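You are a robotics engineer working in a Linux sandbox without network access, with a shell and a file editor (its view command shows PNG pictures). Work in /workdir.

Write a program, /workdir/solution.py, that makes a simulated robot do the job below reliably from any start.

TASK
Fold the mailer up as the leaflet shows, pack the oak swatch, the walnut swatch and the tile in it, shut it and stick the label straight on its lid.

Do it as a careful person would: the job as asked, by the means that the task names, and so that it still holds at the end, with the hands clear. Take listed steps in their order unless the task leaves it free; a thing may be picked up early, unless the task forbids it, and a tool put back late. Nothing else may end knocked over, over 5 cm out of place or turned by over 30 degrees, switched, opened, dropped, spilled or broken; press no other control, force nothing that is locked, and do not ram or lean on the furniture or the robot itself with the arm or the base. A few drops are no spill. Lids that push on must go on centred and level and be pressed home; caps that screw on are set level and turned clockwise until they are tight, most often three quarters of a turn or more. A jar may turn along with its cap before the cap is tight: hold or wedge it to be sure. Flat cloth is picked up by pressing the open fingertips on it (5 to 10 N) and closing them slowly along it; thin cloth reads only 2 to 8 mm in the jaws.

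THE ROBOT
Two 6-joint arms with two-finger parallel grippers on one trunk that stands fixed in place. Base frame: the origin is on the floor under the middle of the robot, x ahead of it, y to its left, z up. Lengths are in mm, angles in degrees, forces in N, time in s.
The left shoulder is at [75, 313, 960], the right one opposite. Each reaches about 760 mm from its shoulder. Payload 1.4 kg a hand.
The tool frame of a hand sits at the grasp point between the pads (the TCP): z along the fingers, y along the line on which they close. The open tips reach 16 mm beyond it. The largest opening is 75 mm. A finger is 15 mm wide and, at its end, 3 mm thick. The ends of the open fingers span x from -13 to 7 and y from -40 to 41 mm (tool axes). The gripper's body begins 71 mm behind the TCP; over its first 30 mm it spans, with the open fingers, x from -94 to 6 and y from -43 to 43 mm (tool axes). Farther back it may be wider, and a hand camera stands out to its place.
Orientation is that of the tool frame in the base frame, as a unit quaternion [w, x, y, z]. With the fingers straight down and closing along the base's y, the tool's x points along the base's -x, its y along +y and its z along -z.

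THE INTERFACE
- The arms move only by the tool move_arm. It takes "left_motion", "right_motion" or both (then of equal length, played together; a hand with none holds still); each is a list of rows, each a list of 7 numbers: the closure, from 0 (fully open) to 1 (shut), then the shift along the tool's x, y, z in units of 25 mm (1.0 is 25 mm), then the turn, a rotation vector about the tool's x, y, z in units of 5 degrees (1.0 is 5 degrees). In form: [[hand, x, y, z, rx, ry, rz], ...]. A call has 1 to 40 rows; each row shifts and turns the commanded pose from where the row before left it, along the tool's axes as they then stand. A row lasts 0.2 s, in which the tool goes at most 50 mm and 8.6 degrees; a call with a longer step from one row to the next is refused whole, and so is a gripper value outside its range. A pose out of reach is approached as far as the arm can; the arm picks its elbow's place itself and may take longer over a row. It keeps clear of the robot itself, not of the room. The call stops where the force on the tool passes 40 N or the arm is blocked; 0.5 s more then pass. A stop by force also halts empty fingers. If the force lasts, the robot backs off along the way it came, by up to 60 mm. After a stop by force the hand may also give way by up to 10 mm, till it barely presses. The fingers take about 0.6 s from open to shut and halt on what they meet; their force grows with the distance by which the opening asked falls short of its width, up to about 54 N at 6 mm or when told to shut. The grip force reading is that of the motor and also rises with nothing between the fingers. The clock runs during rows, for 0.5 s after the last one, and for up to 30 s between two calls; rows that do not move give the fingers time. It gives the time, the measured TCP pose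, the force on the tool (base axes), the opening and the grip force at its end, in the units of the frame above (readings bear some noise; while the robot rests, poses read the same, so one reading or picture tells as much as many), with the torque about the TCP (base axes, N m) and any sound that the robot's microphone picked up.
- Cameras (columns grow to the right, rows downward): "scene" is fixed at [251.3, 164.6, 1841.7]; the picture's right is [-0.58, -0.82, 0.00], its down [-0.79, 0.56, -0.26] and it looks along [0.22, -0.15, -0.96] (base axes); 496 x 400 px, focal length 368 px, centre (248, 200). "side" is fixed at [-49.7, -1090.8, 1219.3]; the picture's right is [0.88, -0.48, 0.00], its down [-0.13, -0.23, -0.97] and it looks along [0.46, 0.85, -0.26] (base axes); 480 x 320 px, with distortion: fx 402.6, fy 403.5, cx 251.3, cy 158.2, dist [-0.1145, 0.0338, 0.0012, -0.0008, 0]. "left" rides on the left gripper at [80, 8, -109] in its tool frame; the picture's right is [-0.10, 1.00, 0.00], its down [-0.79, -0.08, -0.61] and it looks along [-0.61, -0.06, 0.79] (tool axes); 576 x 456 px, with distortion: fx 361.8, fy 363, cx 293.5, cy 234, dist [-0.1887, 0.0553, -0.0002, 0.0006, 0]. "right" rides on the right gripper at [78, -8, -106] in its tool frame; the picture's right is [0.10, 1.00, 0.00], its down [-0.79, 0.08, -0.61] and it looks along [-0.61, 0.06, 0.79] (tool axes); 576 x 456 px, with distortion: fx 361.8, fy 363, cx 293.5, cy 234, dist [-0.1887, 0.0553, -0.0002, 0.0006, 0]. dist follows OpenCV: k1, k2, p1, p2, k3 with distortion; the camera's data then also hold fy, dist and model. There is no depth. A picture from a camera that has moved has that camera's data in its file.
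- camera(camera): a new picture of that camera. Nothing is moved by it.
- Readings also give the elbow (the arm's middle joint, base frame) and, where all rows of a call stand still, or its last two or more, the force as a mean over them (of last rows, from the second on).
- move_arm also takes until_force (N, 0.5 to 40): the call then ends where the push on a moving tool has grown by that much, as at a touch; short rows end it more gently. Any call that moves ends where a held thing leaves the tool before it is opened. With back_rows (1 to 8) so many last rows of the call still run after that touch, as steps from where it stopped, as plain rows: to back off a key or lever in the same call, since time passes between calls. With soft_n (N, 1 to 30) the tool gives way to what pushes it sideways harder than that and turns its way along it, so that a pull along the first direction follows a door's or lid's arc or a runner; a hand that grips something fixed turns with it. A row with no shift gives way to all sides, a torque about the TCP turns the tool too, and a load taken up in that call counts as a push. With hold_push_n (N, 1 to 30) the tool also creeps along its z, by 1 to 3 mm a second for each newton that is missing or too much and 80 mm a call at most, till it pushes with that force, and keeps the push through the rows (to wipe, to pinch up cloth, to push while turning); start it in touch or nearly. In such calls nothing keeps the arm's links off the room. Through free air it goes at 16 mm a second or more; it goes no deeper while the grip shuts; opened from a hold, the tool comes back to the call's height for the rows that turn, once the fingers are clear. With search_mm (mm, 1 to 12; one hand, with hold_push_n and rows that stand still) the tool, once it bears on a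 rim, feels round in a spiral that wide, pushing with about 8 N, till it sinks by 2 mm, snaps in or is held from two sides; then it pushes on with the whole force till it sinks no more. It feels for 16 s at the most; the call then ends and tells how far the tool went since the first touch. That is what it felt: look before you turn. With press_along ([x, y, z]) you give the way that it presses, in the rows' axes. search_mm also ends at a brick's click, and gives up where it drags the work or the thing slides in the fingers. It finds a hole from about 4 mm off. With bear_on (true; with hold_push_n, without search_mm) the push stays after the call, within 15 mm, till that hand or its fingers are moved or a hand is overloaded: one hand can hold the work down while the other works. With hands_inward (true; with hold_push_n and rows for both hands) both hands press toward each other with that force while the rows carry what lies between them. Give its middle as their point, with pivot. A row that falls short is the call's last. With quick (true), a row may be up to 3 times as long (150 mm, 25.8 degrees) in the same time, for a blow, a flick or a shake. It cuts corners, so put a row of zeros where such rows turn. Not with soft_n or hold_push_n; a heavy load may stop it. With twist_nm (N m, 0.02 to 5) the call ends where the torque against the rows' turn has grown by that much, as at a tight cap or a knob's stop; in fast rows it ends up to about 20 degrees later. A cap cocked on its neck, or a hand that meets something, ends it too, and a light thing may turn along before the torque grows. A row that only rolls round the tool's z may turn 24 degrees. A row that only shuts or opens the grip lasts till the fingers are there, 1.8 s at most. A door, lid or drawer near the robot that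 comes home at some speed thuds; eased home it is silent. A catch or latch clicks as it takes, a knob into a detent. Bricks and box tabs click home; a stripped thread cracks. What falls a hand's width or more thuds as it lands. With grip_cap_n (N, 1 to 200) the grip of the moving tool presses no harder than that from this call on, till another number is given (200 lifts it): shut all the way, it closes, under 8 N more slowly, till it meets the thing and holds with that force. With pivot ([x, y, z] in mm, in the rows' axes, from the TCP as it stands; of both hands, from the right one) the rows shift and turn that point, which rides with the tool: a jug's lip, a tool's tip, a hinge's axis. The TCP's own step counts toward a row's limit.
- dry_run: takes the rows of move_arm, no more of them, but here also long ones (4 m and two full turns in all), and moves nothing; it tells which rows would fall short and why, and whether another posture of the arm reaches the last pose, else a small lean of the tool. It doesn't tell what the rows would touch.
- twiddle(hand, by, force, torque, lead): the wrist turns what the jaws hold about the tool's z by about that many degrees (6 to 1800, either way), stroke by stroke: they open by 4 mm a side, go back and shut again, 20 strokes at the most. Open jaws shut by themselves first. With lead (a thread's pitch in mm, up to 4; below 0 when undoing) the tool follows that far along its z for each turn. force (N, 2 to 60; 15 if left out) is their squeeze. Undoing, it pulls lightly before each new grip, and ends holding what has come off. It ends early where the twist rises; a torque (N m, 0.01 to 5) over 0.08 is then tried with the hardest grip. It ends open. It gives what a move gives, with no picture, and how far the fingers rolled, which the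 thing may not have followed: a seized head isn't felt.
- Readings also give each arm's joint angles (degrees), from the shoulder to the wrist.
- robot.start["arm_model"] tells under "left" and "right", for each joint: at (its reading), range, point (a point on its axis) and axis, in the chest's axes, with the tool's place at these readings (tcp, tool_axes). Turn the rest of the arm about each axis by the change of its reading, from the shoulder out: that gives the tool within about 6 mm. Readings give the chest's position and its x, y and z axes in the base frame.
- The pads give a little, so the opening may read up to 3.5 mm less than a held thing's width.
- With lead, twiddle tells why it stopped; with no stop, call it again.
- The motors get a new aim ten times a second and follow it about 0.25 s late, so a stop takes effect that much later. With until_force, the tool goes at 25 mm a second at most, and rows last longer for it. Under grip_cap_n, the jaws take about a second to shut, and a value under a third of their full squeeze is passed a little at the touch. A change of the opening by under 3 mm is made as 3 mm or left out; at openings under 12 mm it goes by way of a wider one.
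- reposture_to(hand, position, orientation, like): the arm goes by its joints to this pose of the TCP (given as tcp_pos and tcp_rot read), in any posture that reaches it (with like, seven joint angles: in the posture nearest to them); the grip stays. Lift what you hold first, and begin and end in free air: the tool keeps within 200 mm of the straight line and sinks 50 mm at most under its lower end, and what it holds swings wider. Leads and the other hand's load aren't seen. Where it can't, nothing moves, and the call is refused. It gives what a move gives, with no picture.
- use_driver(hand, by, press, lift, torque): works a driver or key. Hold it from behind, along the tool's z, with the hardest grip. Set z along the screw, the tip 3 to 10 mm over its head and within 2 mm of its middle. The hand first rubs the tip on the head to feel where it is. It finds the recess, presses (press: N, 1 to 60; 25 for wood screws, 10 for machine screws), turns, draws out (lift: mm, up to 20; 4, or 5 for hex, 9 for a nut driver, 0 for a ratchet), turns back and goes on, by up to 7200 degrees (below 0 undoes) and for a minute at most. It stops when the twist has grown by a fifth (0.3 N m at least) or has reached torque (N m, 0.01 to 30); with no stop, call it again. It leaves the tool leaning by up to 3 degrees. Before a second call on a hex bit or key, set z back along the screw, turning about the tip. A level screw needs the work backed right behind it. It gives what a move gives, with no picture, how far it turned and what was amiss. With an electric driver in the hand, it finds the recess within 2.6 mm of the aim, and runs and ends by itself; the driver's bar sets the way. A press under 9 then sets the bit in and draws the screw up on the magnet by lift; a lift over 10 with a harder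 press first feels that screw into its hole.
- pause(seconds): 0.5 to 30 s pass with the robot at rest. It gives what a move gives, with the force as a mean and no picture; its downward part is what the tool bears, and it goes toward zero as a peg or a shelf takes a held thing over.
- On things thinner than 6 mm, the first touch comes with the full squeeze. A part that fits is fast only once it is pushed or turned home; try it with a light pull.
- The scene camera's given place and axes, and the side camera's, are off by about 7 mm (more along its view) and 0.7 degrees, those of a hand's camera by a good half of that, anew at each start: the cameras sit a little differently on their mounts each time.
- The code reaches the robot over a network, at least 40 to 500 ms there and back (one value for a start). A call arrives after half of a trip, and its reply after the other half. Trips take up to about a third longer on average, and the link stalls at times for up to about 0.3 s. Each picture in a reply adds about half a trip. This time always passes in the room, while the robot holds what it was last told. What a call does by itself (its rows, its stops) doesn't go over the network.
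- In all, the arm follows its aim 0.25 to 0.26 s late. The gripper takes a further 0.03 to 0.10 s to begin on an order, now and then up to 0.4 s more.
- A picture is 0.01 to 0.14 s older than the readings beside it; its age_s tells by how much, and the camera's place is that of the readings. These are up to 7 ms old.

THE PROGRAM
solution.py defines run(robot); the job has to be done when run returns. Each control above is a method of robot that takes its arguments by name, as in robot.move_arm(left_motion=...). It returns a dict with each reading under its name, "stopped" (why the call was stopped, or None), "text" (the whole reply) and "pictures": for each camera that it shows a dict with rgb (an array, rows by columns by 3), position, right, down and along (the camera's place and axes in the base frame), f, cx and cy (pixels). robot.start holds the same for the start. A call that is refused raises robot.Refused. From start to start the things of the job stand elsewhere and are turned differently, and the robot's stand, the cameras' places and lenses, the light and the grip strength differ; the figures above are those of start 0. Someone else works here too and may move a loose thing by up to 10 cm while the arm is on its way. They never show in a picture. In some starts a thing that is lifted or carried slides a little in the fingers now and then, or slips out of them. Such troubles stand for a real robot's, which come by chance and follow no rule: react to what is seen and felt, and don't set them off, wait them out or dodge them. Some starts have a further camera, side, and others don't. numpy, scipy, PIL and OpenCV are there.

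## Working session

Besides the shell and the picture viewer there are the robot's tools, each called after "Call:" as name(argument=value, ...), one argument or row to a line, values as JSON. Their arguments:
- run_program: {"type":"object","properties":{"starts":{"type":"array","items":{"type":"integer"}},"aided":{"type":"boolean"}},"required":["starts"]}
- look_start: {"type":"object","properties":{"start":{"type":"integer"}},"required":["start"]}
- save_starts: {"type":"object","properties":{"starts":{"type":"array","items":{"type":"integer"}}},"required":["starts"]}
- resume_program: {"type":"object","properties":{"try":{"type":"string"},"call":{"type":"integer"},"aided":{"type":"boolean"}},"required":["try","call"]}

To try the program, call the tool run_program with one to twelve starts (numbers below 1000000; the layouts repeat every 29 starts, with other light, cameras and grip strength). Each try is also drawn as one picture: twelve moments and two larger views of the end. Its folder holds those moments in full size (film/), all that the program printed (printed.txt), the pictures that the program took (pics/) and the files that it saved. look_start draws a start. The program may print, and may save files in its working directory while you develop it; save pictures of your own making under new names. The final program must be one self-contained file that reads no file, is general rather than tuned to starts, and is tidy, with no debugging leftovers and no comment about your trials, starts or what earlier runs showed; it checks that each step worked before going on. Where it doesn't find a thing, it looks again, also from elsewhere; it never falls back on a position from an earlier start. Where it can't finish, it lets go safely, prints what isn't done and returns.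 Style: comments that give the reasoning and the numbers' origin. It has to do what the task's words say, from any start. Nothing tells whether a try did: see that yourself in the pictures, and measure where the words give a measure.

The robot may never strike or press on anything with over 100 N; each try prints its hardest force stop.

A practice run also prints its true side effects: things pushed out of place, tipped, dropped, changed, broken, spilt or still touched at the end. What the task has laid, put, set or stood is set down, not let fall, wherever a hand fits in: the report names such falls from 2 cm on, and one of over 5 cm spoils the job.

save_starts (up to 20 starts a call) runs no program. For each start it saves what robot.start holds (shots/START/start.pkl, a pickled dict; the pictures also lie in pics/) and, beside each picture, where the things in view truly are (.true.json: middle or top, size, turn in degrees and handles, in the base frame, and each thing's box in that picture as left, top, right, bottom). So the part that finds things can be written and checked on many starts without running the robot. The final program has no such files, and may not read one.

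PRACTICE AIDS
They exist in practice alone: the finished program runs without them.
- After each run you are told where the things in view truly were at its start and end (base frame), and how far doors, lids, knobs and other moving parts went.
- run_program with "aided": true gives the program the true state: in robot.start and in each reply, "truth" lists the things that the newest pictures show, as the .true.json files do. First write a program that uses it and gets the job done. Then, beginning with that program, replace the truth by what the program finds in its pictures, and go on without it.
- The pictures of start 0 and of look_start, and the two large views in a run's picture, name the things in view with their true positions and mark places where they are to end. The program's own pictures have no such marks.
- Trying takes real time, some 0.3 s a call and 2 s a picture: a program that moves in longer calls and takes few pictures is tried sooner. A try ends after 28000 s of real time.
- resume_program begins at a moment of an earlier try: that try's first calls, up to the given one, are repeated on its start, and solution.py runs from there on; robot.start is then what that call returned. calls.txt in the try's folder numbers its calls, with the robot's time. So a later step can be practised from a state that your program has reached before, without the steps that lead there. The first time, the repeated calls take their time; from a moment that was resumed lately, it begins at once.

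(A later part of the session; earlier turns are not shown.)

```bash
cd /workdir && wc -l src/*.py && cat src/i_fold.py
```

```text
    74 src/a_geom.py
   313 src/b_arm.py
   181 src/c_model.py
   269 src/d_vision.py
   195 src/e_shape.py
   207 src/f_find.py
   157 src/f_state.py
   124 src/g_a_hands.py
   297 src/g_look.py
   199 src/h_move.py
   230 src/i_fold.py
    74 src/j_pack.py
   138 src/k_shut.py
   138 src/l_label.py
   119 src/m_job.py
   100 src/n_job.py
   116 src/x_dev.py
  2931 total

# ---------------------------------------------------------------- folding


class Folder(Mover):
    """The leaflet's steps 2 to 5."""

    def fold_front(self, to=148):
        """With the blank sideways: the left hand holds the floor, and the right one pushes the wall over."""
        mailer, arm = self.mailer, self.right
        crease, R = Crease(mailer, "front"), tool(mailer.yaw, 8, 40)

        def finger(angle, effort=0.0, radius=46):
            return bearing_on(crease.polar(20, radius, angle, -CARD / 2), R, crease.radial(angle + 90), 0,
                              effort * crease_moment("front", angle) / radius)

        self.press({self.left: bearing_on(mailer.point(0, 28, CARD), tool(mailer.yaw, 20, -35), -Z)})
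        before, under = (bearing_on(crease.flat(20, out, -CARD / 2), R, -Z) for out in (76, 52))
        self.approach(arm, before.but(Z), Z * 25, within=1.5)
        self.move(arm, under.but(Z), step=6, rest=1)
        # The soft arm lags by centimetres. Let it catch up in stages, or its fingertips slide down the wall.
        for first, last in ((20, 55), (65, 95), (105, 125), (133, to - 6)):
            self.move(arm, *[finger(angle, 1) for angle in np.linspace(first, last, 4)], step=8, rest=1)
            self.body.settle(arm, within=4, rounds=2)
        self.move(arm, finger(to, 1), rest=1)
        self.body.settle(arm, only=[crease.radial(to + 90)], within=.8)
        self.dwell()
        arm.trim = np.zeros(6)
        self.move(arm, *[finger(angle) for angle in np.linspace(to - 10, 60, 6)], finger(60).but(Z * 55), step=12)
        self.lift_off(self.left)
        self.expect({"front": KEPT * to})

    def fold_back(self, to=148):
        """The left hand grips lid and tuck flap as one and drives the back wall over, the lid leaning back."""
        mailer, arm = self.mailer, self.left
        crease = Crease(mailer, "back")
        edge, grip = TUCK_EDGE - HALF_WIDTH, TUCK_HINGE - LID_HINGE - 14

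        def lower_finger(point, slope, opening=70):
            return crease.pose(point, slope, 20, opening, -1)

        def holding(back, lid, opening=0.0, effort=1.0):
            """back is the wall's angle, lid the lid's over the table."""
            hinge = crease.polar(0, WALL, back)
            pose = crease.pose(hinge + grip * crease.radial(lid), lid, 20, opening)
            moment = effort * crease_moment("lid", lid - back)
            push = (effort * crease_moment("back", back) - moment) / WALL * crease.radial(back + 90)
            return pose.but(push=push, moment=np.cross(hinge - pose.p, push) + moment * crease.axis)

        self.press({self.right: mailer.pose((0, -50, CARD + 2.4), -90, 20, 0, 44)})
        back, lid = mailer.angles["back"], mailer.angles["back"] + mailer.angles["lid"]
        if back < 15:
            # Along the table the fingertip passes clear under the tuck crease, in whose groove it would catch.
            # Card jams on a pad that is much steeper than 35 degrees.
            before, under = (lower_finger(crease.flat(0, out, 1), slope)
                             for out, slope in ((edge + 12, 42), (WALL + grip - 3, 33)))
            clear = self.feel_table(arm, before) + Z * 2.5
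            self.move(arm, before.but(clear), rest=1)
            self.body.settle(arm, within=1, rounds=2)
            self.move(arm, under.but(clear), step=8, rest=1)
            self.body.settle(arm, within=2, rounds=2, only=(X, Y))
            spot = crease.polar(0, WALL, 18) + grip * crease.radial(32)
            self.move(arm, lower_finger(spot, 33), lower_finger(spot, 33, 0), step=8, rest=2)
        else:
            around = holding(back, lid, 60, 0)
            self.approach(arm, around, -around.R[:, 2] * 90, within=2)
            self.move(arm, around.but(opening=0), rest=3)
        self.move(arm, *[holding(angle, min(angle + 10, 60)) for angle in np.linspace(max(back, 30), to, 13)],
                  step=10, rest=1)
        self.body.settle(arm, only=[crease.radial(to + 90)])
        self.dwell()
        arm.trim = np.zeros(6)
        self.move(arm, *[holding(back, 60 - (to - back) / 3, 0, (back - 90) / (to - 90))
                         for back in np.linspace(to - 5, 90, 6)], step=10, rest=1)
        free = arm.goal.but(opening=40)
        self.move(arm, free, free.back(90), step=20)
        self.lift_off(self.right, height=80)
        self.expect({"back": 83, "lid": -45, "tuck": 5})

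    def wall_grip(self, arm, mailer, opening=0.0):
        """Jaws on the upright front wall, at the arm's own end of it and leaning away from the other end."""
        return mailer.pose((-50 * arm.side, -HALF_WIDTH, 40), -90 * arm.side, 33, 0, opening)

    def grip_wall(self, arm):
        pose = self.wall_grip(arm, self.mailer, 40)
        self.approach(arm, pose.but(self.mailer.axes @ (0, -6, 0)), Z * 45, within=2)
        self.move(arm, pose, pose.but(opening=0), rest=2, step=6)

    def let_go(self, arm, opening=30, way=Z * 50):
        """Ease all push where the hand stands, open and withdraw."""
        here = Pose(arm.at().p, arm.goal.R, arm.goal.opening)
        arm.trim = np.zeros(6)
        self.move(arm, here, here.but(opening=opening), rest=1, step=8)
        self.move(arm, here.but(way, opening), step=15)

    def carry(self, goal):
        """The left hand takes the mailer by its front wall to the goal, a little above the table."""
        arm, start = self.left, self.mailer
        self.grip_wall(arm)
        way = [self.wall_grip(arm, start.toward(goal, t)).but(Z * 22) for t in np.linspace(0, 1, 8)]
        self.move(arm, *way, step=12)
        self.room.mailer = start.toward(goal, 1)
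        self.set_down(self.wall_grip(arm, self.mailer), 0)
        self.let_go(arm)

    def fold_ears(self, side, ears):
        """The other hand holds the blank down by the flat side wall at its own end."""
        arm = getattr(self, side)
        holder = self.body.other(arm)
        self.press({holder: bearing_on(self.mailer.point(190 * arm.side, 0, CARD), tool(self.mailer.yaw + 90, 10), -Z)}, 12)
        for ear in ears:
            self.fold_ear(arm, ear.split()[1])
            self.expect({ear: 88})
        self.lift_off(holder)

    def fold_ear(self, arm, wall, to=148):
        """Pinch the ear from above and turn the hand about its crease. The grip keeps the wall upright, too."""
        mailer, s = self.mailer, -arm.side
        t, flip, tilt = (-1, 0, 5) if wall == "front" else (1, 180, 33)

        def holding(angle, opening=0.0, effort=0.0):
            along = vec(s * cos(angle), -t * sin(angle), 0)
            pose = mailer.pose(vec(s * EAR_HINGE, t * HALF_WIDTH, 44) + 35 * along, bearing(along) - 90 + flip, tilt,
                               0, opening)
            return pose.but(moment=-s * t * Z * effort * crease_moment("left back ear", angle))

        # Where the wrist can't roll back as far as the ear stands, the jaws meet it askew.
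        name = "%s %s ear" % (arm.name, wall)
        first = next((angle for angle in np.arange(mailer.angles[name], to, 5)
                      if arm.solve(holding(angle), spare=6) is not None), to)
        start = holding(first, 34 + .4 * (first - mailer.angles[name]))
        start = start.but((mailer.on(name, s * 125, t * 108) - start.p) * (1, 1, 0))
        self.approach(arm, start, -start.R[:, 2] * 45, within=2)
        self.move(arm, start.but(opening=0), holding(first), step=6, rest=2)
        self.move(arm, *[holding(angle, 0, 1) for angle in np.linspace(first + 10, to, 12)], step=8, rest=1)
        self.body.settle(arm, within=1.5, rounds=2)
        self.dwell()
        self.move(arm, *[holding(angle) for angle in np.linspace(to - 10, 90, 5)], step=8, rest=1)
        self.let_go(arm, 24, -arm.goal.R[:, 2] * 45)

    def roll_side(self, side):
        """Raise the outer wall and roll the inner wall over the ears, in one stroke of the inner finger."""
        mailer, arm = self.mailer, getattr(self, side)
        s, holder = -arm.side, self.body.other(arm)
        crease = Crease(mailer, side + " outer")

        def shape(outer, roll):
            return mailer.folded({side + " outer": outer, side + " top": roll / 2, side + " inner": roll / 2})

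        def raising(outer):
            """Until the inner wall is steeper than the finger's back, its edge rides on that."""
            roll = .4 * outer
            edge = shape(outer, roll).on(side + " inner", s * SIDE_EDGE, -7, -CARD / 2)
            slope = max(outer + roll, 55)
            tip = edge - 19 * crease.radial(slope) - 3 * crease.radial(slope + 90)
            tip[2] = max(tip[2], mailer.origin[2] + 4)
            return crease.pose(tip, 43, 25, np.interp(outer, (45, 80), (0, 66)), 1)

        def pushing(outer):
            """A wall that has been rolled and has sprung back is raised by the outer finger."""
            return crease.pose(crease.polar(-7, 44, outer, -CARD / 2), 45, 25, FULL_OPENING, -1)

        def rolling(roll, squeeze=0.0):
            """From 90 degrees on, the outer finger keeps the outer wall from springing back."""
            tip = shape(90, roll).on(side + " inner", s * 206, -7, -CARD / 2)
            slope = np.interp(roll, (40, 90, 140), (45, 60, 88))
            width = ((crease.origin - tip) @ crease.out + CARD / 2) / sin(slope)
            opening = np.interp(roll, (65, 95), (66, width))
            pose = crease.pose(tip, slope, 25, opening, 1)
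            return pose.but(opening=opening - squeeze, push=-Z * 2 * sin(roll))

        # The other hand holds the far back ear down on the floor, which keeps the back wall upright.
        def ear_grip(back, opening=0.0):
            pose = mailer.pose((-s * EAR_HINGE, 22, 42), 0, 25, 0, opening)
            return pose.swung(mailer.point(0, HALF_WIDTH), (back - 90) * mailer.axes[:, 0])

        first_side = mailer.angles[holder.name + " outer"] < 75
        grip = ear_grip(92 if first_side else 90)
        self.approach(holder, ear_grip(mailer.angles["back"], 34), Z * 40, within=2)
        self.move(holder, ear_grip(mailer.angles["back"]), rest=4, grip_cap_n=20)
        self.move(holder, grip.but(push=-Z * 8), step=4, rest=1)
        begun = mailer.angles[side + " top"] + mailer.angles[side + " inner"]
        if begun < 45:
            # Tipping the box by 6 degrees lifts the inner wall's edge for the fingers to get under it.
            self.move(holder, grip.swung(mailer.point(-s * HALF_LENGTH, 0), -s * 6 * mailer.axes[:, 1]).but(push=-Z * 3),
                      step=6, rest=1)
            self.approach(arm, raising(10).but(crease.out * 28), Z * 30, within=2)
            self.move(arm, raising(10), step=8)
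            self.move(holder, grip.but(push=-Z * 10), step=6, rest=1)
            self.move(arm, *[raising(outer) for outer in range(20, 91, 10)], step=10, rest=1)
        else:
            first = min(mailer.angles[side + " outer"], 80) - 15
            self.approach(arm, pushing(first).but(crease.out * 10), crease.radial(50) * 45, within=2)
            self.move(arm, *[pushing(outer) for outer in np.linspace(first, 88, 5)], step=8, rest=1)

        def roll_to(last):
            self.move(arm, *[rolling(max(last - short, begun - 10)) for short in (20, 10, 0)], step=8, rest=1)
            self.body.settle(arm, within=2, rounds=1)

        roll_to(72)
        if first_side:
            # The wall's top only fits in while the back wall stands at 82 to 91 degrees, and pressing on the
            # ear holds that at 92. So ease off for the part of the roll that doesn't push the box sideways.
            self.move(holder, grip.but(push=-Z * 4), rest=3, grip_cap_n=200)
            self.move(holder, ear_grip(85).but(push=-Z * 2), step=3, rest=2)
        roll_to(100)
        roll_to(125)
        self.move(holder, ear_grip(90).but(push=-Z * 8), step=3, rest=1)
        roll_to(155)
        roll_to(180)
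        self.body.heard = ""
        self.move(arm, rolling(180, 9), rest=3)
        self.dwell()
        # Under a light grip the pads slip down the double wall, and drag the inner wall's tabs into the floor.
        for cap, force in ((10, 8), (10, 20), (7, 20)):
            if self.body.heard.count("click") < 2:
                self.body.move(arm, arm.goal.but(opening=0, push=-Z * force), rest=4, grip_cap_n=cap)
        self.let_go(arm, 30, Z * (100 - mailer.own(arm.at().p)[2]))
        self.move(arm, arm.goal, grip_cap_n=200)
        self.expect({name: 90 for name in CREASES if name in ("front", "back") or side in name and "wing" not in name})
        self.latch(arm)
        self.let_go(holder)
        self.move(holder, holder.goal, grip_cap_n=200)

    def latch(self, arm):
        """Press on the wall's top until its tabs have clicked into the floor."""
        mailer = self.mailer
        self.press({arm: bearing_on(mailer.point(-88 * arm.side, 0, 67), tool(mailer.yaw + 90, 5), -Z)}, 10)
        self.move(arm, arm.goal.but(push=-Z * 19), rest=3)
        self.lift_off(arm)
```

```bash
cd /workdir && cat src/f_state.py src/n_job.py
```

```text
# ---------------------------------------------------------------- how far the mailer is folded


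def borne_by(name):
    """The panel and all that hang on it."""
    return [name] + [each for child in CREASES if PANELS[child][0] == name for each in borne_by(child)]


BORNE = np.array([[each in borne_by(name) for each in NAMES] for name in CREASES])
SIDES = ("left", "right")
TUCKED = 64         # degrees: a lid stays farther down than this only with its flaps inside the walls
SURE = .72          # a good fit finds 80 to 95 % of the rim that should show


class Sighting:
    """A view made ready for matching the mailer's edges."""

    def __init__(self, view):
        self.view, self.shift = view, np.zeros(2)       # shift: the pixels by which the camera's place is off
        self.card = view.masked(view.warmth / CARD_WARMTH)
        dx, dy = (np.stack([cv2.Sobel(image, -1, *order) / 8 for image in (np.log(view.grey), view.warmth)])
                  for order in ((1, 0), (0, 1)))
        self.energy = np.dstack([view.masked(cv2.GaussianBlur(each.sum(0), (0, 0), 1)) for each in (dx * dx, dx * dy, dy * dy)])

    def scale(self, mailer):
        """Pixels to a millimetre."""
        return self.view.focal[0] / norm(mailer.origin - self.view.eye)

    def edges(self, mailer, reach):
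        """The visible rim, how far off the picture has each point's edge, and how plainly (0 to 1)."""
        rim, reach = visible_rim(self.view, mailer), np.ceil(2 * reach * self.scale(mailer)) / 2
        pixels, (x, y) = rim.pixels + self.shift, rim.normals.T
        offsets = np.arange(-reach, reach + .01, .5)
        energy = sample(self.energy, pixels[:, None] + rim.normals[:, None] * offsets[:, None])
        across = np.sqrt(np.abs(np.einsum("nij,jn->ni", energy, [x * x, 2 * x * y, y * y])))
        line, strength = find_peaks(across, offsets)
        step, fall = find_steps(self.card, pixels, rim.normals, reach)
        # Grain and corrugation change the brightness by up to 2 % a pixel, a change of shading by 6 %.
        plain = np.where(rim.free, np.maximum(ramp(fall, .2, .5), .5 * ramp(strength, .02, .06)), ramp(strength, .02, .06))
        return rim, np.where(rim.free & (fall > .35), step, line), plain

    def support(self, mailer):
        """For each panel, the millimetres of its rim that should show, and of those that do."""
        rim, _, plain = self.edges(mailer, 1.5)
        length = np.isfinite(plain) * rim.length / self.scale(mailer)
        return np.array([np.bincount(RIM_OWNER[rim.index], each, len(NAMES)) for each in (length, length * np.nan_to_num(plain))])


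def support(sightings, mailer):
    return sum(each.support(mailer) for each in sightings)


def merit(sightings, mailer):
    expected, found = support(sightings, mailer).sum(1)
    return found - .55 * expected


def place_mailer(view, mailer, yaws):
    """Where near by its shape, as the scene camera would see it, best covers what is brown."""
    ground, best = Ground(view, mailer.origin, (500, 500), 4), (-np.inf, mailer)
    brown = ramp(ground.warm, .08, .18)
    for yaw in yaws:
        turned, outlines = mailer.shifted(0, 0, yaw), []
        for name, R, t in zip(NAMES, *turned.frames()):
            rays = np.array(PANELS[name][3]) @ R[:, :2].T + t - view.eye
            outlines.append((view.eye - mailer.origin + rays * (mailer.origin[2] - view.eye[2]) / rays[:, 2:])[:, :2])
        score, place, _ = ground.match(brown, outlines, [0], 6, near=160)
        best = max(best, (score, Mailer(place, turned.yaw, mailer.angles)), key=lambda each: each[0])
    return best[1]


def refine(sightings, mailer, fixed, reaches):
    """Least squares on the edges: the place, the creases that are not fixed, and each picture's shift."""
    spread = np.r_[20, 20, 20, [.1 if name in fixed else 6 for name in CREASES],
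                   np.repeat([each.view.slack for each in sightings], 2)]
    total = np.r_[np.zeros(3 + len(CREASES)), np.concatenate([each.shift for each in sightings])]
    for reach in reaches:
        creases = [Crease(mailer, name) for name in CREASES]
        axes, origins = np.array([Z] + [c.axis for c in creases]), np.array([mailer.origin] + [c.origin for c in creases])
        normal, right = np.diag(spread ** -2.), -total / spread ** 2
        for k, each in enumerate(sightings):
            rim, off, plain = each.edges(mailer, reach)
            places = rim_points(mailer, rim.index, rim.sink)[0]
            pixels = each.view.pixels(places)
            outward = np.stack([((each.view.pixels(places + axis) - pixels) * rim.normals).sum(1) for axis in (X, Y, Z)], 1)
            rates = np.zeros((len(places), len(spread)))
            rates[:, :2] = outward[:, :2]
            rates[:, 2:3 + len(CREASES)] = np.radians((np.cross(axes, places[:, None] - origins) * outward[:, None]).sum(2))
            rates[:, 3:3 + len(CREASES)] *= BORNE[:, RIM_OWNER[rim.index]].T
            rates[:, 3 + len(CREASES) + 2 * k:][:, :2] = rim.normals
            off = off + ((rim.pixels - pixels) * rim.normals).sum(1) * rim.free
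            scale = each.scale(mailer)
            weights = np.nan_to_num(plain ** 2 * np.where(rim.free, 1, .3) * rim.length / (RIM_SPACING * scale)
                                    / (1 + (off / (.5 * reach * scale)) ** 2) / (.4 + scale ** 2))
            rates = np.nan_to_num(rates)
            normal += rates.T @ (weights[:, None] * rates)
            right += rates.T @ (weights * np.nan_to_num(off))
        change = np.linalg.solve(normal, right)
        total += change
        mailer = mailer.shifted(*change[:3]).folded({name: mailer.angles[name] + by for name, by in zip(CREASES, change[3:])})
        for each, shift in zip(sightings, total[3 + len(CREASES):].reshape(-1, 2)):
            each.shift = shift
    return mailer


def likely_shapes(name):
    """Angles to try for a crease: alone, and with the creases that are bent in one stroke with it."""
    low, high = (-84, TUCKED) if name == "lid" else (-12, 101 if name in ("front", "back") or "outer" in name else 141)
    yield from ({name: angle} for angle in np.arange(low, high, 4.))
    for angle in np.arange(0, 93, 4.):
        if name == "back":
            yield {name: angle, "lid": -.6 * angle}
        elif "outer" in name:
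            for top, inner in ((0, 0), (25, 80), (90, 90)):
                yield {name: angle, name.replace("outer", "top"): top, name.replace("outer", "inner"): inner}
        elif name == "lid" and angle >= TUCKED:
            yield {name: angle, "tuck": 176 - angle, "left wing": 90, "right wing": 90}


def scan_crease(sightings, mailer, name):
    """The mailer with that crease as the pictures support it best, if they do so clearly better."""
    shapes = [mailer.folded(shape) for shape in likely_shapes(name)]
    merits = [merit(sightings, shape) for shape in shapes]
    return shapes[np.argmax(merits)] if max(merits) > merit(sightings, mailer) + 15 else mailer


def latched(mailer):
    """The creases that the side walls' tabs hold square."""
    angle, held = mailer.angles, []
    for side in SIDES:
        if angle[side + " outer"] > 78 and angle[side + " top"] + angle[side + " inner"] > 150:
            held += [side + part for part in (" outer", " top", " inner", " front ear", " back ear")]
    return held + ["front", "back"] * (len(held) == 10)


def settled(mailer, bent):
    """The creases that need no measuring: latched, out of sight, or in a side wall that still lies flat."""
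    names = latched(mailer)
    names += [side + part for side in SIDES for part in (" top", " inner") if abs(mailer.angles[side + " outer"]) < 15]
    return [name for name in names if name not in bent] + ["tuck", "left wing", "right wing"] * int(mailer.angles["lid"] >= TUCKED)


def fit_mailer(views, guess, bent, yaws):
    """The mailer as the views show it (the first is the scene camera's), and the share of its rim found."""
    sightings = [Sighting(view) for view in views]
    starts = [refine(sightings, start, CREASES, (12, 8, 5, 3)) for start in (guess, place_mailer(views[0], guess, yaws))]
    mailer = max(starts, key=lambda start: merit(sightings, start))
    for doubtful in (bent, ()):
        mailer = refine(sightings, mailer, settled(mailer, bent) + list(doubtful), (5, 4, 3))
        for name in CREASES:
            expected, found = support(sightings, mailer)[:, NAMES.index(name)]
            if name not in settled(mailer, bent) and (name in doubtful or found < .6 * expected - 10):
                mailer = scan_crease(sightings, mailer, name)
    mailer = refine(sightings, mailer, settled(mailer, bent), (4, 3, 2.5, 2.5))
    expected, found = support(sightings, mailer).sum(1)
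    return mailer.folded(dict.fromkeys(latched(mailer), 90.)), found / max(expected, 1)

# ---------------------------------------------------------------- the job


class Job(Leaflet):
    """Looks, does the first thing that is lacking, and looks again."""

    def __init__(self, robot):
        super().__init__(robot)
        self.places, self.tries = {}, Counter()

    def usual_place(self, stage):
        """Front and back wall are folded with the blank sideways; from then on the front wall faces the robot."""
        if stage == "walls":
            return Mailer((min(410, self.room.edge + 215), 30, self.room.top), 0)
        return Mailer((np.clip(self.room.edge + 55, 388, 400), 15, self.room.top), -89)

    def margin_at(self, place, stage):
        return Rehearsal(self, place).margin(stage)

    def place_for(self, stage):
        """The place nearest to the usual one at which the stage can be done with room to spare."""
        if stage not in self.places:
            usual, best = self.usual_place(stage), (-np.inf, None)
            shifts = product((0, 12, -12, 24, -24), range(-20, 121, 20), (0, -8, 8, -16, 16))
            for shift in sorted(shifts, key=lambda shift: norm(shift / vec(12, 25, 7))):
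                place = usual.shifted(*shift)
                best = max(best, (self.margin_at(place, stage), place), key=lambda each: each[0])
                if best[0] > 6:
                    break
            self.places[stage] = best[1] or usual
        return self.mailer.nearest(self.places[stage])

    def astray(self, stage, place):
        """Moving it gets it within about 10 mm and 4 degrees of a place."""
        off = max(norm(self.mailer.origin - place.origin) / 10, abs(self.mailer.yaw - place.yaw) / 4)
        if off < .6 + self.tries[stage] / 8:
            return False
        return off > 5 or self.margin_at(self.mailer, stage) < min(4, self.margin_at(place, stage) - 3)

    def needed_ground(self, stage, place):
        """Points of the table that the mailer, or a hand at its left end, will come down on."""
        facing = self.usual_place("ears") if stage == "walls" else place
        ground = [[self.usual_place("lid").point(u, v, 8) for u in (-140, -90) for v in (-50, 0, 50, 110)],
                  [facing.point(u, v, 8) for u in (-140, -90) for v in (-50, 0, 50)]]
        if stage == "walls":
            ground += [footprint(stations(self.route(place))), [place.point(u, 325, 8) for u in (-50, 0, 50)]]
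        if stage in ("walls", "ears", "left"):
            ground += [footprint([facing]), [facing.point(u, v, 8) for u in (-260, -300) for v in (-50, 0, 50)]]
        return np.vstack(ground)

    def next_step(self):
        # Nudging and gathering only make room; where they keep failing, the job may well succeed without.
        step = next((step for step in self.lacking()
                     if step.method not in ("nudge", "gather") or self.tries[step.name] < 2), None)
        if step and self.missing():
            self.search()
        if step is None or self.mailer.angles["lid"] > 80:
            return step
        place = self.place_for(step.stage)
        astray = self.astray(step.stage, place)
        place = place if astray else self.mailer
        busy = self.needed_ground(step.stage, place)
        for name in SAMPLES:
            if name not in self.packed and (self.room.things[name].distance(busy).min() < 15
                                            or not self.sample_grasp(name, tidy=True)):
                return Step("set the %s aside" % name, step.stage, "park", (name, busy))
        if not astray:
            return step
        if self.mailer.angles["front"] < 60:
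            return Step("slide the blank into place", step.stage, "slide_once", [place])
        return Step("carry the mailer into place", step.stage, "carry", [place])

    def work(self):
        self.get_bearings()
        while step := self.next_step():
            self.tries[step.name] += 1
            self.tries[step.stage] += "into place" in step.name
            if self.tries[step.stage] > 18 or self.tries[step.name] > 6 and "into place" not in step.name:
                raise Trouble("several tries to %s came to nothing" % step.name)
            self.unchecked = step.method not in ("park", "pack", "stick_label")
            try:
                self.perform(step)
            except (Trouble, self.robot.Refused) as trouble:
                print("Trying to %s: %s." % (step.name, trouble))
                self.withdraw()
            self.look(step.creases)


def run(robot):
    job = Job(robot)
    try:
        job.work()
        print("The mailer is packed, shut and labelled.")
    except (Trouble, robot.Refused) as trouble:
        print("Giving up: %s." % trouble)
        if job.mailer:
            job.withdraw()
            job.go_looking()
            print("Not done:", "; ".join(step.name for step in job.lacking()))
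```

```bash
cd /workdir && cat src/m_job.py && sed -n 1,200p src/g_look.py
```

```text
# ---------------------------------------------------------------- what is still to do

# name; the stage, which has its own place on the table; the method and its arguments; the creases that it bends
Step = namedtuple("Step", "name stage method arguments creases", defaults=((), ()))


class Leaflet(Labeller):
    def lacking(self):
        """The leaflet's steps that the mailer still lacks, in their order."""
        angle = self.mailer.angles
        if max(angle["left outer"], angle["right outer"]) < 45:
            if angle["front"] < STARTED:
                yield Step("lift the front wall's edge", "walls", "start_flap", ["front"], ["front"])
            if angle["front"] < 80:
                yield Step("fold up the front wall", "walls", "fold_front", (), ["front"])
            if angle["back"] < 25 and angle["tuck"] < STARTED:
                yield Step("lift the tuck flap's edge", "walls", "start_flap", ["tuck"], ["tuck"])
            if angle["back"] < 62:
                yield Step("fold up the back wall", "walls", "fold_back", (), ["back", "lid", "tuck"])
        for side in ("right", "left"):
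            ears = [ear for ear in (side + " front ear", side + " back ear") if angle[ear] < 74]
            if ears and angle[side + " outer"] < 45:
                yield Step("fold in the %s ears" % side, "ears", "fold_ears", (side, ears), ears)
        for side in ("left", "right"):
            outer, top, inner = parts = [side + part for part in (" outer", " top", " inner")]
            if angle[outer] < 75 or angle[top] + angle[inner] < 150:
                yield Step("roll up the %s side wall" % side, side, "roll_side", [side], parts)
        for name in SAMPLES:
            if name not in self.packed:
                yield Step("pack the " + name, "lid", "pack", [name])
            elif "tile" not in self.packed and not self.done[name + " nudged"]:
                yield Step("push the %s outward" % name, "lid", "nudge", [name])
        if not self.done["gathered"] and angle["lid"] < 20:
            yield Step("push the samples together", "lid", "gather")
        if angle["lid"] < 80:
            if angle["lid"] < -14:
                yield Step("raise the lid", "lid", "raise_lid", (), ["lid"])
            for side in ("left", "right"):
                if angle[side + " wing"] < 83:
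                    yield Step("fold in the %s wing" % side, "lid", "fold_wing", [side], ["lid", side + " wing"])
            if angle["tuck"] < 62:
                yield Step("fold in the tuck flap", "lid", "fold_tuck", (), ["lid", "tuck"])
            yield Step("shut the lid", "lid", "shut_lid", (), ["lid", "tuck"])
        elif angle["lid"] < 89 and self.done["pressed"] < (6 if self.done["smoothed"] else 2):
            yield Step("press the lid home", "lid", "press_lid", (), ["lid"])
        if not self.laid:
            yield Step("lay the label on the lid", "lid", "stick_label", (), ["lid"])
        if not self.done["smoothed"]:
            yield Step("press the label on", "lid", "smooth_label", (), ["lid"])

    def perform(self, step):
        getattr(self, step.method)(*step.arguments)


class StillBody(Body):
    """Stands in for the arms: moves nothing, and notes the least margin of all the poses that it is given."""

    def __init__(self, body, room):
        self.left, self.right = self.arms = [copy(arm) for arm in body.arms]
        self.room, self.least, self.heard = room, np.inf, ""
        self.things = {}

    def move(self, arm, *poses, **options):
        for pose in poses[::-2]:
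            self.note(arm, pose)
        arm.q, arm.goal, arm.opening = arm.solve(poses[-1], spare=0), poses[-1], poses[-1].opening
        return True

    def note(self, arm, pose):
        margin = self.room.margin(arm, [pose], boxes=self.things)
        self.least = min(margin, self.least)
        if margin < -30:
            raise Trouble("out of reach")

    def move_both(self, goals, **options):
        return all([self.move(arm, *poses) for arm, poses in goals.items()])

    def settle(self, *arms, **options):
        return 0

    def pause(self, seconds):
        pass


class Rehearsal(Leaflet):
    """Goes through a stage in thought, with the mailer at some place."""

    def __init__(self, job, place):
        self.room = copy(job.room)
        self.room.mailer = Mailer(place.origin, place.yaw, job.mailer.angles)
        self.room.things = {name: box for name, box in job.room.things.items() if name not in SAMPLES}
        self.room.body = self.body = StillBody(job.body, self.room)
        self.left, self.right = self.body.arms
        self.packed, self.done = dict.fromkeys(SAMPLES), job.done.copy()
        self.label, self.laid, self.label_grip = job.label, None, None

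    def travel(self, arm, pose):
        self.body.move(arm, pose)

    def label_slip(self, grip, slope):
        return np.zeros(3), 0

    def margin(self, stage):
        """The least clearance or leeway in it. Feeder and leaflet count as 10 mm larger all round."""
        self.body.things = {name: Box(box.centre, 2 * box.half + 20, box.axes) for name, box in self.room.things.items()}
        rim = rim_points(self.mailer, slice(None), np.zeros(len(RIM_OWNER)))[0]
        self.body.least = min([box.distance(rim).min() for box in self.body.things.values()]
                              + [self.mailer.origin[0] - self.room.edge - 30])
        try:
            for step in [step for step in self.lacking() if step.stage == stage]:
                for arm in self.body.arms:
                    arm.q, arm.goal = arm.solve(arm.home()), arm.home()
                if "label" in step.name:
                    self.body.things = {}
                self.perform(step)
        except Trouble:
            return -np.inf
        return self.body.least

# ---------------------------------------------------------------- looking

ASIDE = ((190, 550), (60, 600))     # x and y at which the left hand hides nothing; the right one stands opposite
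LID_TOP = 65.0


class Looker(Hands):
    """Finds the things, and finds out how far the robot's readings are off."""

    def __init__(self, robot):
        super().__init__(robot)
        self.scene_error, self.calibrated = np.zeros(6), False
        self.label, self.laid = None, None      # Boxes of the label: on the feeder, and on the lid
        self.doubted = {}                       # name: the place at which the hand's camera missed a sample
        self.unchecked = False                  # whether the mailer is to be looked at before a hand goes down to it

    def picture(self, camera):
        return self.robot.camera(camera=camera)["pictures"][camera]

    def scene(self):
        view = View(self.picture("scene")).nudged(self.scene_error)
        view.hide(np.vstack([whole_arm(arm) for arm in self.body.arms]), 8 if self.calibrated else 18)
        take_table_colour(view, TABLE_TOP)
        return view

    def hand_view(self, arm):
        view = HandView(self.picture(arm.name), arm)
        view.hide(whole_arm(self.body.other(arm)), 8)
        take_table_colour(view, TABLE_TOP)
        return view

    def stand_aside(self, x, y):
        """Both hands high up beside the table, where they hide least of it."""
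        tracks = {}
        for arm in self.body.arms:
            arm.goal, arm.trim = Pose((x, arm.side * y, 990), tool(0), FULL_OPENING), np.zeros(6)
            tracks[arm] = [(q, FULL_OPENING) for q in self.body.between(arm, arm.joints(*arm.aim), arm.solve(arm.goal))]
        self.body.play(tracks, rest=1)

    def survey(self):
        """Table, flat blank, leaflet, feeder and samples. What the arms hide shows once they stand elsewhere."""
        room = self.room
        room.things, room.mailer, self.label = {}, None, None
        for place in ASIDE:
            self.stand_aside(*place)
            view, z = self.scene(), room.top if room.table else TABLE_TOP
            if not room.mailer:
                table, blank = find_table(view, z), find_blank(view, z)
                if not table or not blank:
                    continue
                room.table, room.mailer = table, fit_flat(view, blank)
                far_strip = Box(table.centre + (220, 0, 180), (260, TABLE[1], 320))
                room.things["leaflet"] = find_leaflet(view, table, room.mailer) or far_strip
            self.spot_missing(view, .4)
            if not self.missing():
                break
        if not room.mailer:
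            raise Trouble("the flat mailer is nowhere to be seen")

    def missing(self):
        return ([name for name in SAMPLES if name not in self.room.things and name not in self.packed]
                + ["label"] * (not self.label and not self.label_grip and not self.laid))

    def spot_missing(self, view, hidden):
        if "label" in self.missing():
            self.spot_label(view, hidden)
        for name in SAMPLES:
            if name in self.missing():
                self.spot_sample(view, name, hidden)

    def ground(self, view, height):
        """The whole table, at that height over it."""
        table = self.room.table
        return Ground(view, vec(*table.centre[:2], self.room.top + height), table.half[:2] + 20, 3.5)

    def spot_label(self, view, hidden=.05):
        """Put the feeder down in the room if the view shows the label on it."""
        label, score = find_label(self.ground(view, FEEDER[2] - 1))
        if score > .62 and hidden_share(view, label, 40) < hidden and norm(self.mailer.own(label.centre)) > 130:
            self.label = label = fit_top(view, whiteness(view), label, (5, 3, 2)) or label
            self.room.things["feeder"] = Box(label.centre + label.axes @ (0, FEEDER_BEHIND, 1 - FEEDER[2] / 2), FEEDER,
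                                             label.axes)

    def spot_sample(self, view, name, hidden=.05):
        """Put the sample down in the room if the view shows it lying on the table."""
        room, ground = self.room, self.ground(view, SAMPLE[2])
        fixed = {key: box for key, box in room.things.items() if key not in SAMPLES}
        box, score = find_sample(ground, name, ground.bare(room.table, self.mailer, fixed))
        if score > .5 and hidden_share(view, box, 8) < hidden:
            likeness = sample_likeness(view.warmth - view.table_warmth, view.grey / view.table_grey, name)
            room.things[name] = fit_top(view, view.masked(likeness), box, (5, 3)) or box

    def viewpoints(self, arm, count):
        """Poses over the blank, as unlike as can be, from which the camera has much of its rim in clear view."""
        lens, pool = self.hand_view(arm), []
        rim, outward = (each[OUTER_RIM] @ self.mailer.axes.T for each in (RIM_PLACE, RIM_NORMAL))
        for x, y, height, heading, tilt, lean in np.random.default_rng(0).uniform(
                (300, -90, 70, -25, -15, -30), (560, 260, 190, 115, 50, 35), (900, 6)):
            pose = Pose((x, arm.side * y, self.room.top + height), tool(-arm.side * heading, tilt, arm.side * lean),
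                        FULL_OPENING)
            q = arm.solve(pose, spare=8)
            if q is None:
                continue
            # The fingers stand in the lower 60 % of the picture.
            off = np.abs(lens.foreseen(q).pixels(self.mailer.origin + rim) - lens.centre * (1, .45))
            seen = outward[(off < lens.centre * (.92, .38)).all(1), :2]
            if np.linalg.eigvalsh(seen.T @ seen)[0] > 22 and self.room.margin(arm, [pose]) > 30:
                pool.append((q / (20, 15, 20, 25, 25, 45), pose))
        chosen = pool[:1]
        while 0 < len(chosen) < min(count, len(pool)):
            chosen.append(max(pool, key=lambda each: min(norm(each[0] - other[0]) for other in chosen)))
        return [pose for _, pose in sorted(chosen, key=lambda each: each[0][5])]

    def sight(self, arm):
        """Pictures of the blank from one hand: the sightings, and where its own fingers show."""
        sightings, fingers = [], []
        for pose in self.viewpoints(arm, 11):
            try:
                self.room.travel(arm, pose, 20, 39)
            except Trouble:
                continue
            view = self.hand_view(arm)
            fit = sight_blank(view, self.mailer, vec(30, 30, 30, 10, 10, 10))
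            if fit:
                sightings.append((view, view.nudged(fit[0]), fit[1]))
            fingers.append(finger_pixels(view.light, view.own_fingers(arm.error)))
        self.go_home(arm)
        fingers = [each for each in fingers if each is not None]
        if len(sightings) < 5 or not fingers:
            raise Trouble("the %s hand's camera doesn't make out the blank" % arm.name)
        return sightings, (sightings[0][0], np.median(fingers, 0))

    def calibrate(self):
        """The blank is the yardstick: each hand looks at it in many postures, then the scene camera does."""
        before = self.mailer
        seen = {arm: self.sight(arm) for arm in self.body.arms}
        view = self.scene()
        after = fit_flat(view, before)
        if strokes_between(before, after) > .03:
            raise Trouble("the blank was moved while the hands looked at it")
        mailer = calibrate([each for sightings, _ in seen.values() for each in sightings],
                           {arm: fingers for arm, (_, fingers) in seen.items()}, before)
        fit = sight_blank(view, mailer, 3 * view.doubt)
        if not fit:
            raise Trouble("the scene camera doesn't make out the blank")
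        self.scene_error, self.calibrated = fit[0], True
        self.room.table.centre[2] += mailer.origin[2] - self.room.top
        for arm in self.body.arms:
            self.body.anchor(arm)

    def aimed(self, place, target, heading=None):
        """The hand at that place, with the target in the clear part of its camera's picture."""
        heading, tilt = bearing(target - place) if heading is None else heading, 0
        for _ in range(4):
            way = (target - place - tool(heading, tilt) @ (80, 0, -125)) @ turn(Z * heading)
            tilt = bearing((-way[2], way[0])) - 17
        return Pose(place, tool(heading, tilt, bearing((-way[2], way[1]))), FULL_OPENING)

    def get_bearings(self):
        for tries_left in (2, 1, 0):
            self.survey()
            try:
                self.calibrate()
                break
            except Trouble:
                if not tries_left:
                    raise
                self.withdraw()
        self.survey()
        self.look(())

    def view_from(self, arm, place, target, heading=None):
        """Take a hand to where its camera sees the target. False if there is no way."""
        pose = self.aimed(vec(*place), target, heading)
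        try:
            self.room.travel(arm, pose.but(opening=0) if arm is self.right and self.label_grip else pose)
        except Trouble:
            return False
        return True

    def go_looking(self):
        """Both hands to where they see the mailer from either side and leave it in the scene camera's view."""
        waiting = list(self.body.arms)
        for _ in range(3):
            waiting = [arm for arm in waiting if not self.view_from(arm, (330, 260 * arm.side, 980), self.middle())]
            if len(waiting) == 2 or waiting and _:
                self.withdraw()

    def middle(self):
        return self.mailer.point(0, 15, 30)

    def close_views(self):
        views = []
        for arm in self.body.arms[:1 + (not self.label_grip)]:
            if self.view_from(arm, self.middle() + (-45, 95 * arm.side, 215), self.middle(), -25 * arm.side):
                views.append(self.hand_view(arm))
                self.view_from(arm, (330, 260 * arm.side, 980), self.middle())
        return views
```

```bash
cd /workdir && cat lg3.sh; ./lg3.sh 078_start28 372 420; grep -n -i "click" runs/078_start28/printed.txt | head -20
```

```text
#!/bin/bash
# lg3.sh run from to : log lines between calls
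python3 - "$@" <<'PY'
import re,sys,glob
d=sorted(glob.glob('/workdir/runs/'+sys.argv[1]+'*'),key=len)[0]; a,b=int(sys.argv[2]),int(sys.argv[3]); n=0; last={}; lm=None
for l in open(d+'/log.txt'):
    l=re.sub(r'-0([] ])',r'0\1',re.sub(r'\.( |\])',r'\1',re.sub(r' +',' ',re.sub(r'\[ +','[',l.rstrip()))))
    m=re.search(r'#(\d+)',l); n=int(m.group(1)) if m else n
    if '|' in l:
        h,m=l.rsplit('|',1); A=dict(re.findall(r' (\w+)[=~](-?\d+)',h)); h=re.sub(r' \w+[=~]-?\d+','',h)
        ch=['%s=%s'%(k,A.get(k,'0')) for k in dict.fromkeys(list(A)+list(last)) if abs(int(A.get(k,0))-int(last.get(k,0)))>=2]
        for c in ch: k,v=c.split('='); last[k]=v
        l=h.strip()+' '+' '.join(ch)+(' |'+m if m!=lm else ''); lm=m
    if a<=n<=b and 'saved' not in l: print(l[:170])
PY
>> #373 roll up the left side wall
#376 settled r [89 31 89] e[-1 0 1] F[1 -1 0] o34 F=86 | 408 37 742 y-87 t0
#377 approach r [89 34 50] e[-1 3 2] F[0 0 1] o34 
#378 settled r [90 31 47] e[0 0 -1] F[0 0 0] o34 
#379 roll_side r [90 31 46] e[0 -1 -3] F[0 0 1] o3 RBe=90
#380 roll_side r [89 24 40] e[-1 3 0] F[-1 -2 12] o3 B=91
#381 roll_side r [93 22 40] e[-1 2 -1] F[-1 -2 8] o3 Ro=5 | 409 37 749 y-87 t5
#383 settled l [-245 -1 42] e[-1 0 0] F[0 -1 1] o0 
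#384 approach l [-244 -2 13] e[0 -1 1] F[0 2 0] o0 
#384 settled l [-244 -2 13] e[0 -1 1] F[0 2 0] o0 
#385 roll_side l [-214 -5 11] e[2 -5 -1] F[-2 -1 1] o0 
#386 roll_side r [87 24 41] e[-3 3 0] F[1 -2 9] o3 Lo=7 Lt=4 Li=4 Ro=0 | 409 37 742 y-87 t0
#387 roll_side l [-91 -2 89] e[3 -1 4] F[-2 0 1] o66 RBe=97 LBe=90 Lo=90 Lt=12 Li=10 | 398 28 742 y-79 t0
#388 roll_to l [-70 1 73] e[7 2 5] F[-2 -1 2] o63 Lt=48 Li=14 | 398 28 741 y-79 t0
#389 settled l [-73 0 70] e[4 0 2] F[0 0 2] o63 Lt=52 Li=12 | 398 27 741 y-79 t0
#390 roll_side r [90 23 39] e[0 2 -1] F[0 -1 8] o2 
#391 roll_side r [90 27 43] e[0 1 -2] F[0 -2 2] o2  | 398 28 741 y-79 t0
#392 roll_to l [-68 0 55] e[3 1 1] F[0 -2 2] o53 Lt=86 | 398 27 741 y-79 t0
#393 settled l [-70 0 54] e[1 0 0] F[0 0 2] o53 Lo=86 Lt=90
#394 roll_to l [-67 0 46] e[6 1 3] F[-1 -1 4] o44 B=86 LBe=94 Lo=89 Lt=87 Li=34 | 398 27 742 y-79 t0
#395 settled l [-70 0 44] e[4 1 1] F[1 1 2] o44 LBe=89 Lt=93 | 398 27 741 y-79 t0
#396 roll_side r [88 26 42] e[-2 4 0] F[-1 1 12] o2 B=89 Li=32 | 398 27 742 y-79 t0
#397 roll_to l [-77 0 31] e[4 1 1] F[2 0 4] o27 Lt=98 Li=57 | 398 28 741 y-79 t0
#398 settled l [-79 0 29] e[2 1 -1] F[1 0 2] o27 Li=62
#399 roll_to l [-83 1 30] e[8 2 6] F[1 -1 6] o13 Lt=72 Li=102 | 399 28 741 y-80 t0
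#400 settled l [-83 1 30] e[7 1 5] F[3 1 9] o13 
#401 roll_side l [-83 1 29] e[7 2 5] F[3 0 10] o13 Li=104
#403 roll_side l [-86 7 30] e[4 8 6] F[4 -1 15] o12 RBe=95 Lt=70 Li=109 | 401 31 741 y-81 t0
#404 roll_side l [-86 6 20] e[4 7 -4] F[6 2 18] o12 
#405 roll_side l [-87 4 12] e[4 4 -12] F[8 4 13] o12 
#406 let_go l [-91 -3 12] e[-4 -7 0] F[0 -2 1] o30 Rw=0 | 400 32 743 y-81 t1
#407 let_go l [-91 -1 94] e[-5 -5 -6] F[1 -1 -1] o30  | 400 32 742 y-81 t0
#408 roll_side l [-91 -1 94] e[-5 -5 -6] F[0 -1 -1] o30 
#410 press l [-92 2 74] e[-4 -5 1] F[0 0 1] o0  | 401 33 742 y-81 t0
#411 settled l [-88 8 73] e[0 1 -1] F[0 0 0] o0 
#412 press l [-88 6 69] e[0 -1 1] F[0 1 13] o0  | 401 33 741 y-81 t0
#413 latch l [-88 7 70] e[0 0 3] F[-1 -1 21] o0 
#414 lift_off l [-92 1 106] e[-4 -6 -4] F[-1 -1 -1] o0  | 401 33 742 y-81 t0
#415 let_go r [84 39 44] e[-3 13 3] F[0 0 1] o30 RBe=88 | 412 34 741 y-78 t0
#416 let_go r [86 34 88] e[-1 8 -3] F[1 1 -4] o30 
#417 roll_side r [85 33 88] e[-2 8 -3] F[1 0 -1] o30 
look roll_side RBe=90 Rw=-2 Lt=90 Li=90 | 408 31 0 y281 off [3.3 3.5] 8.3
```

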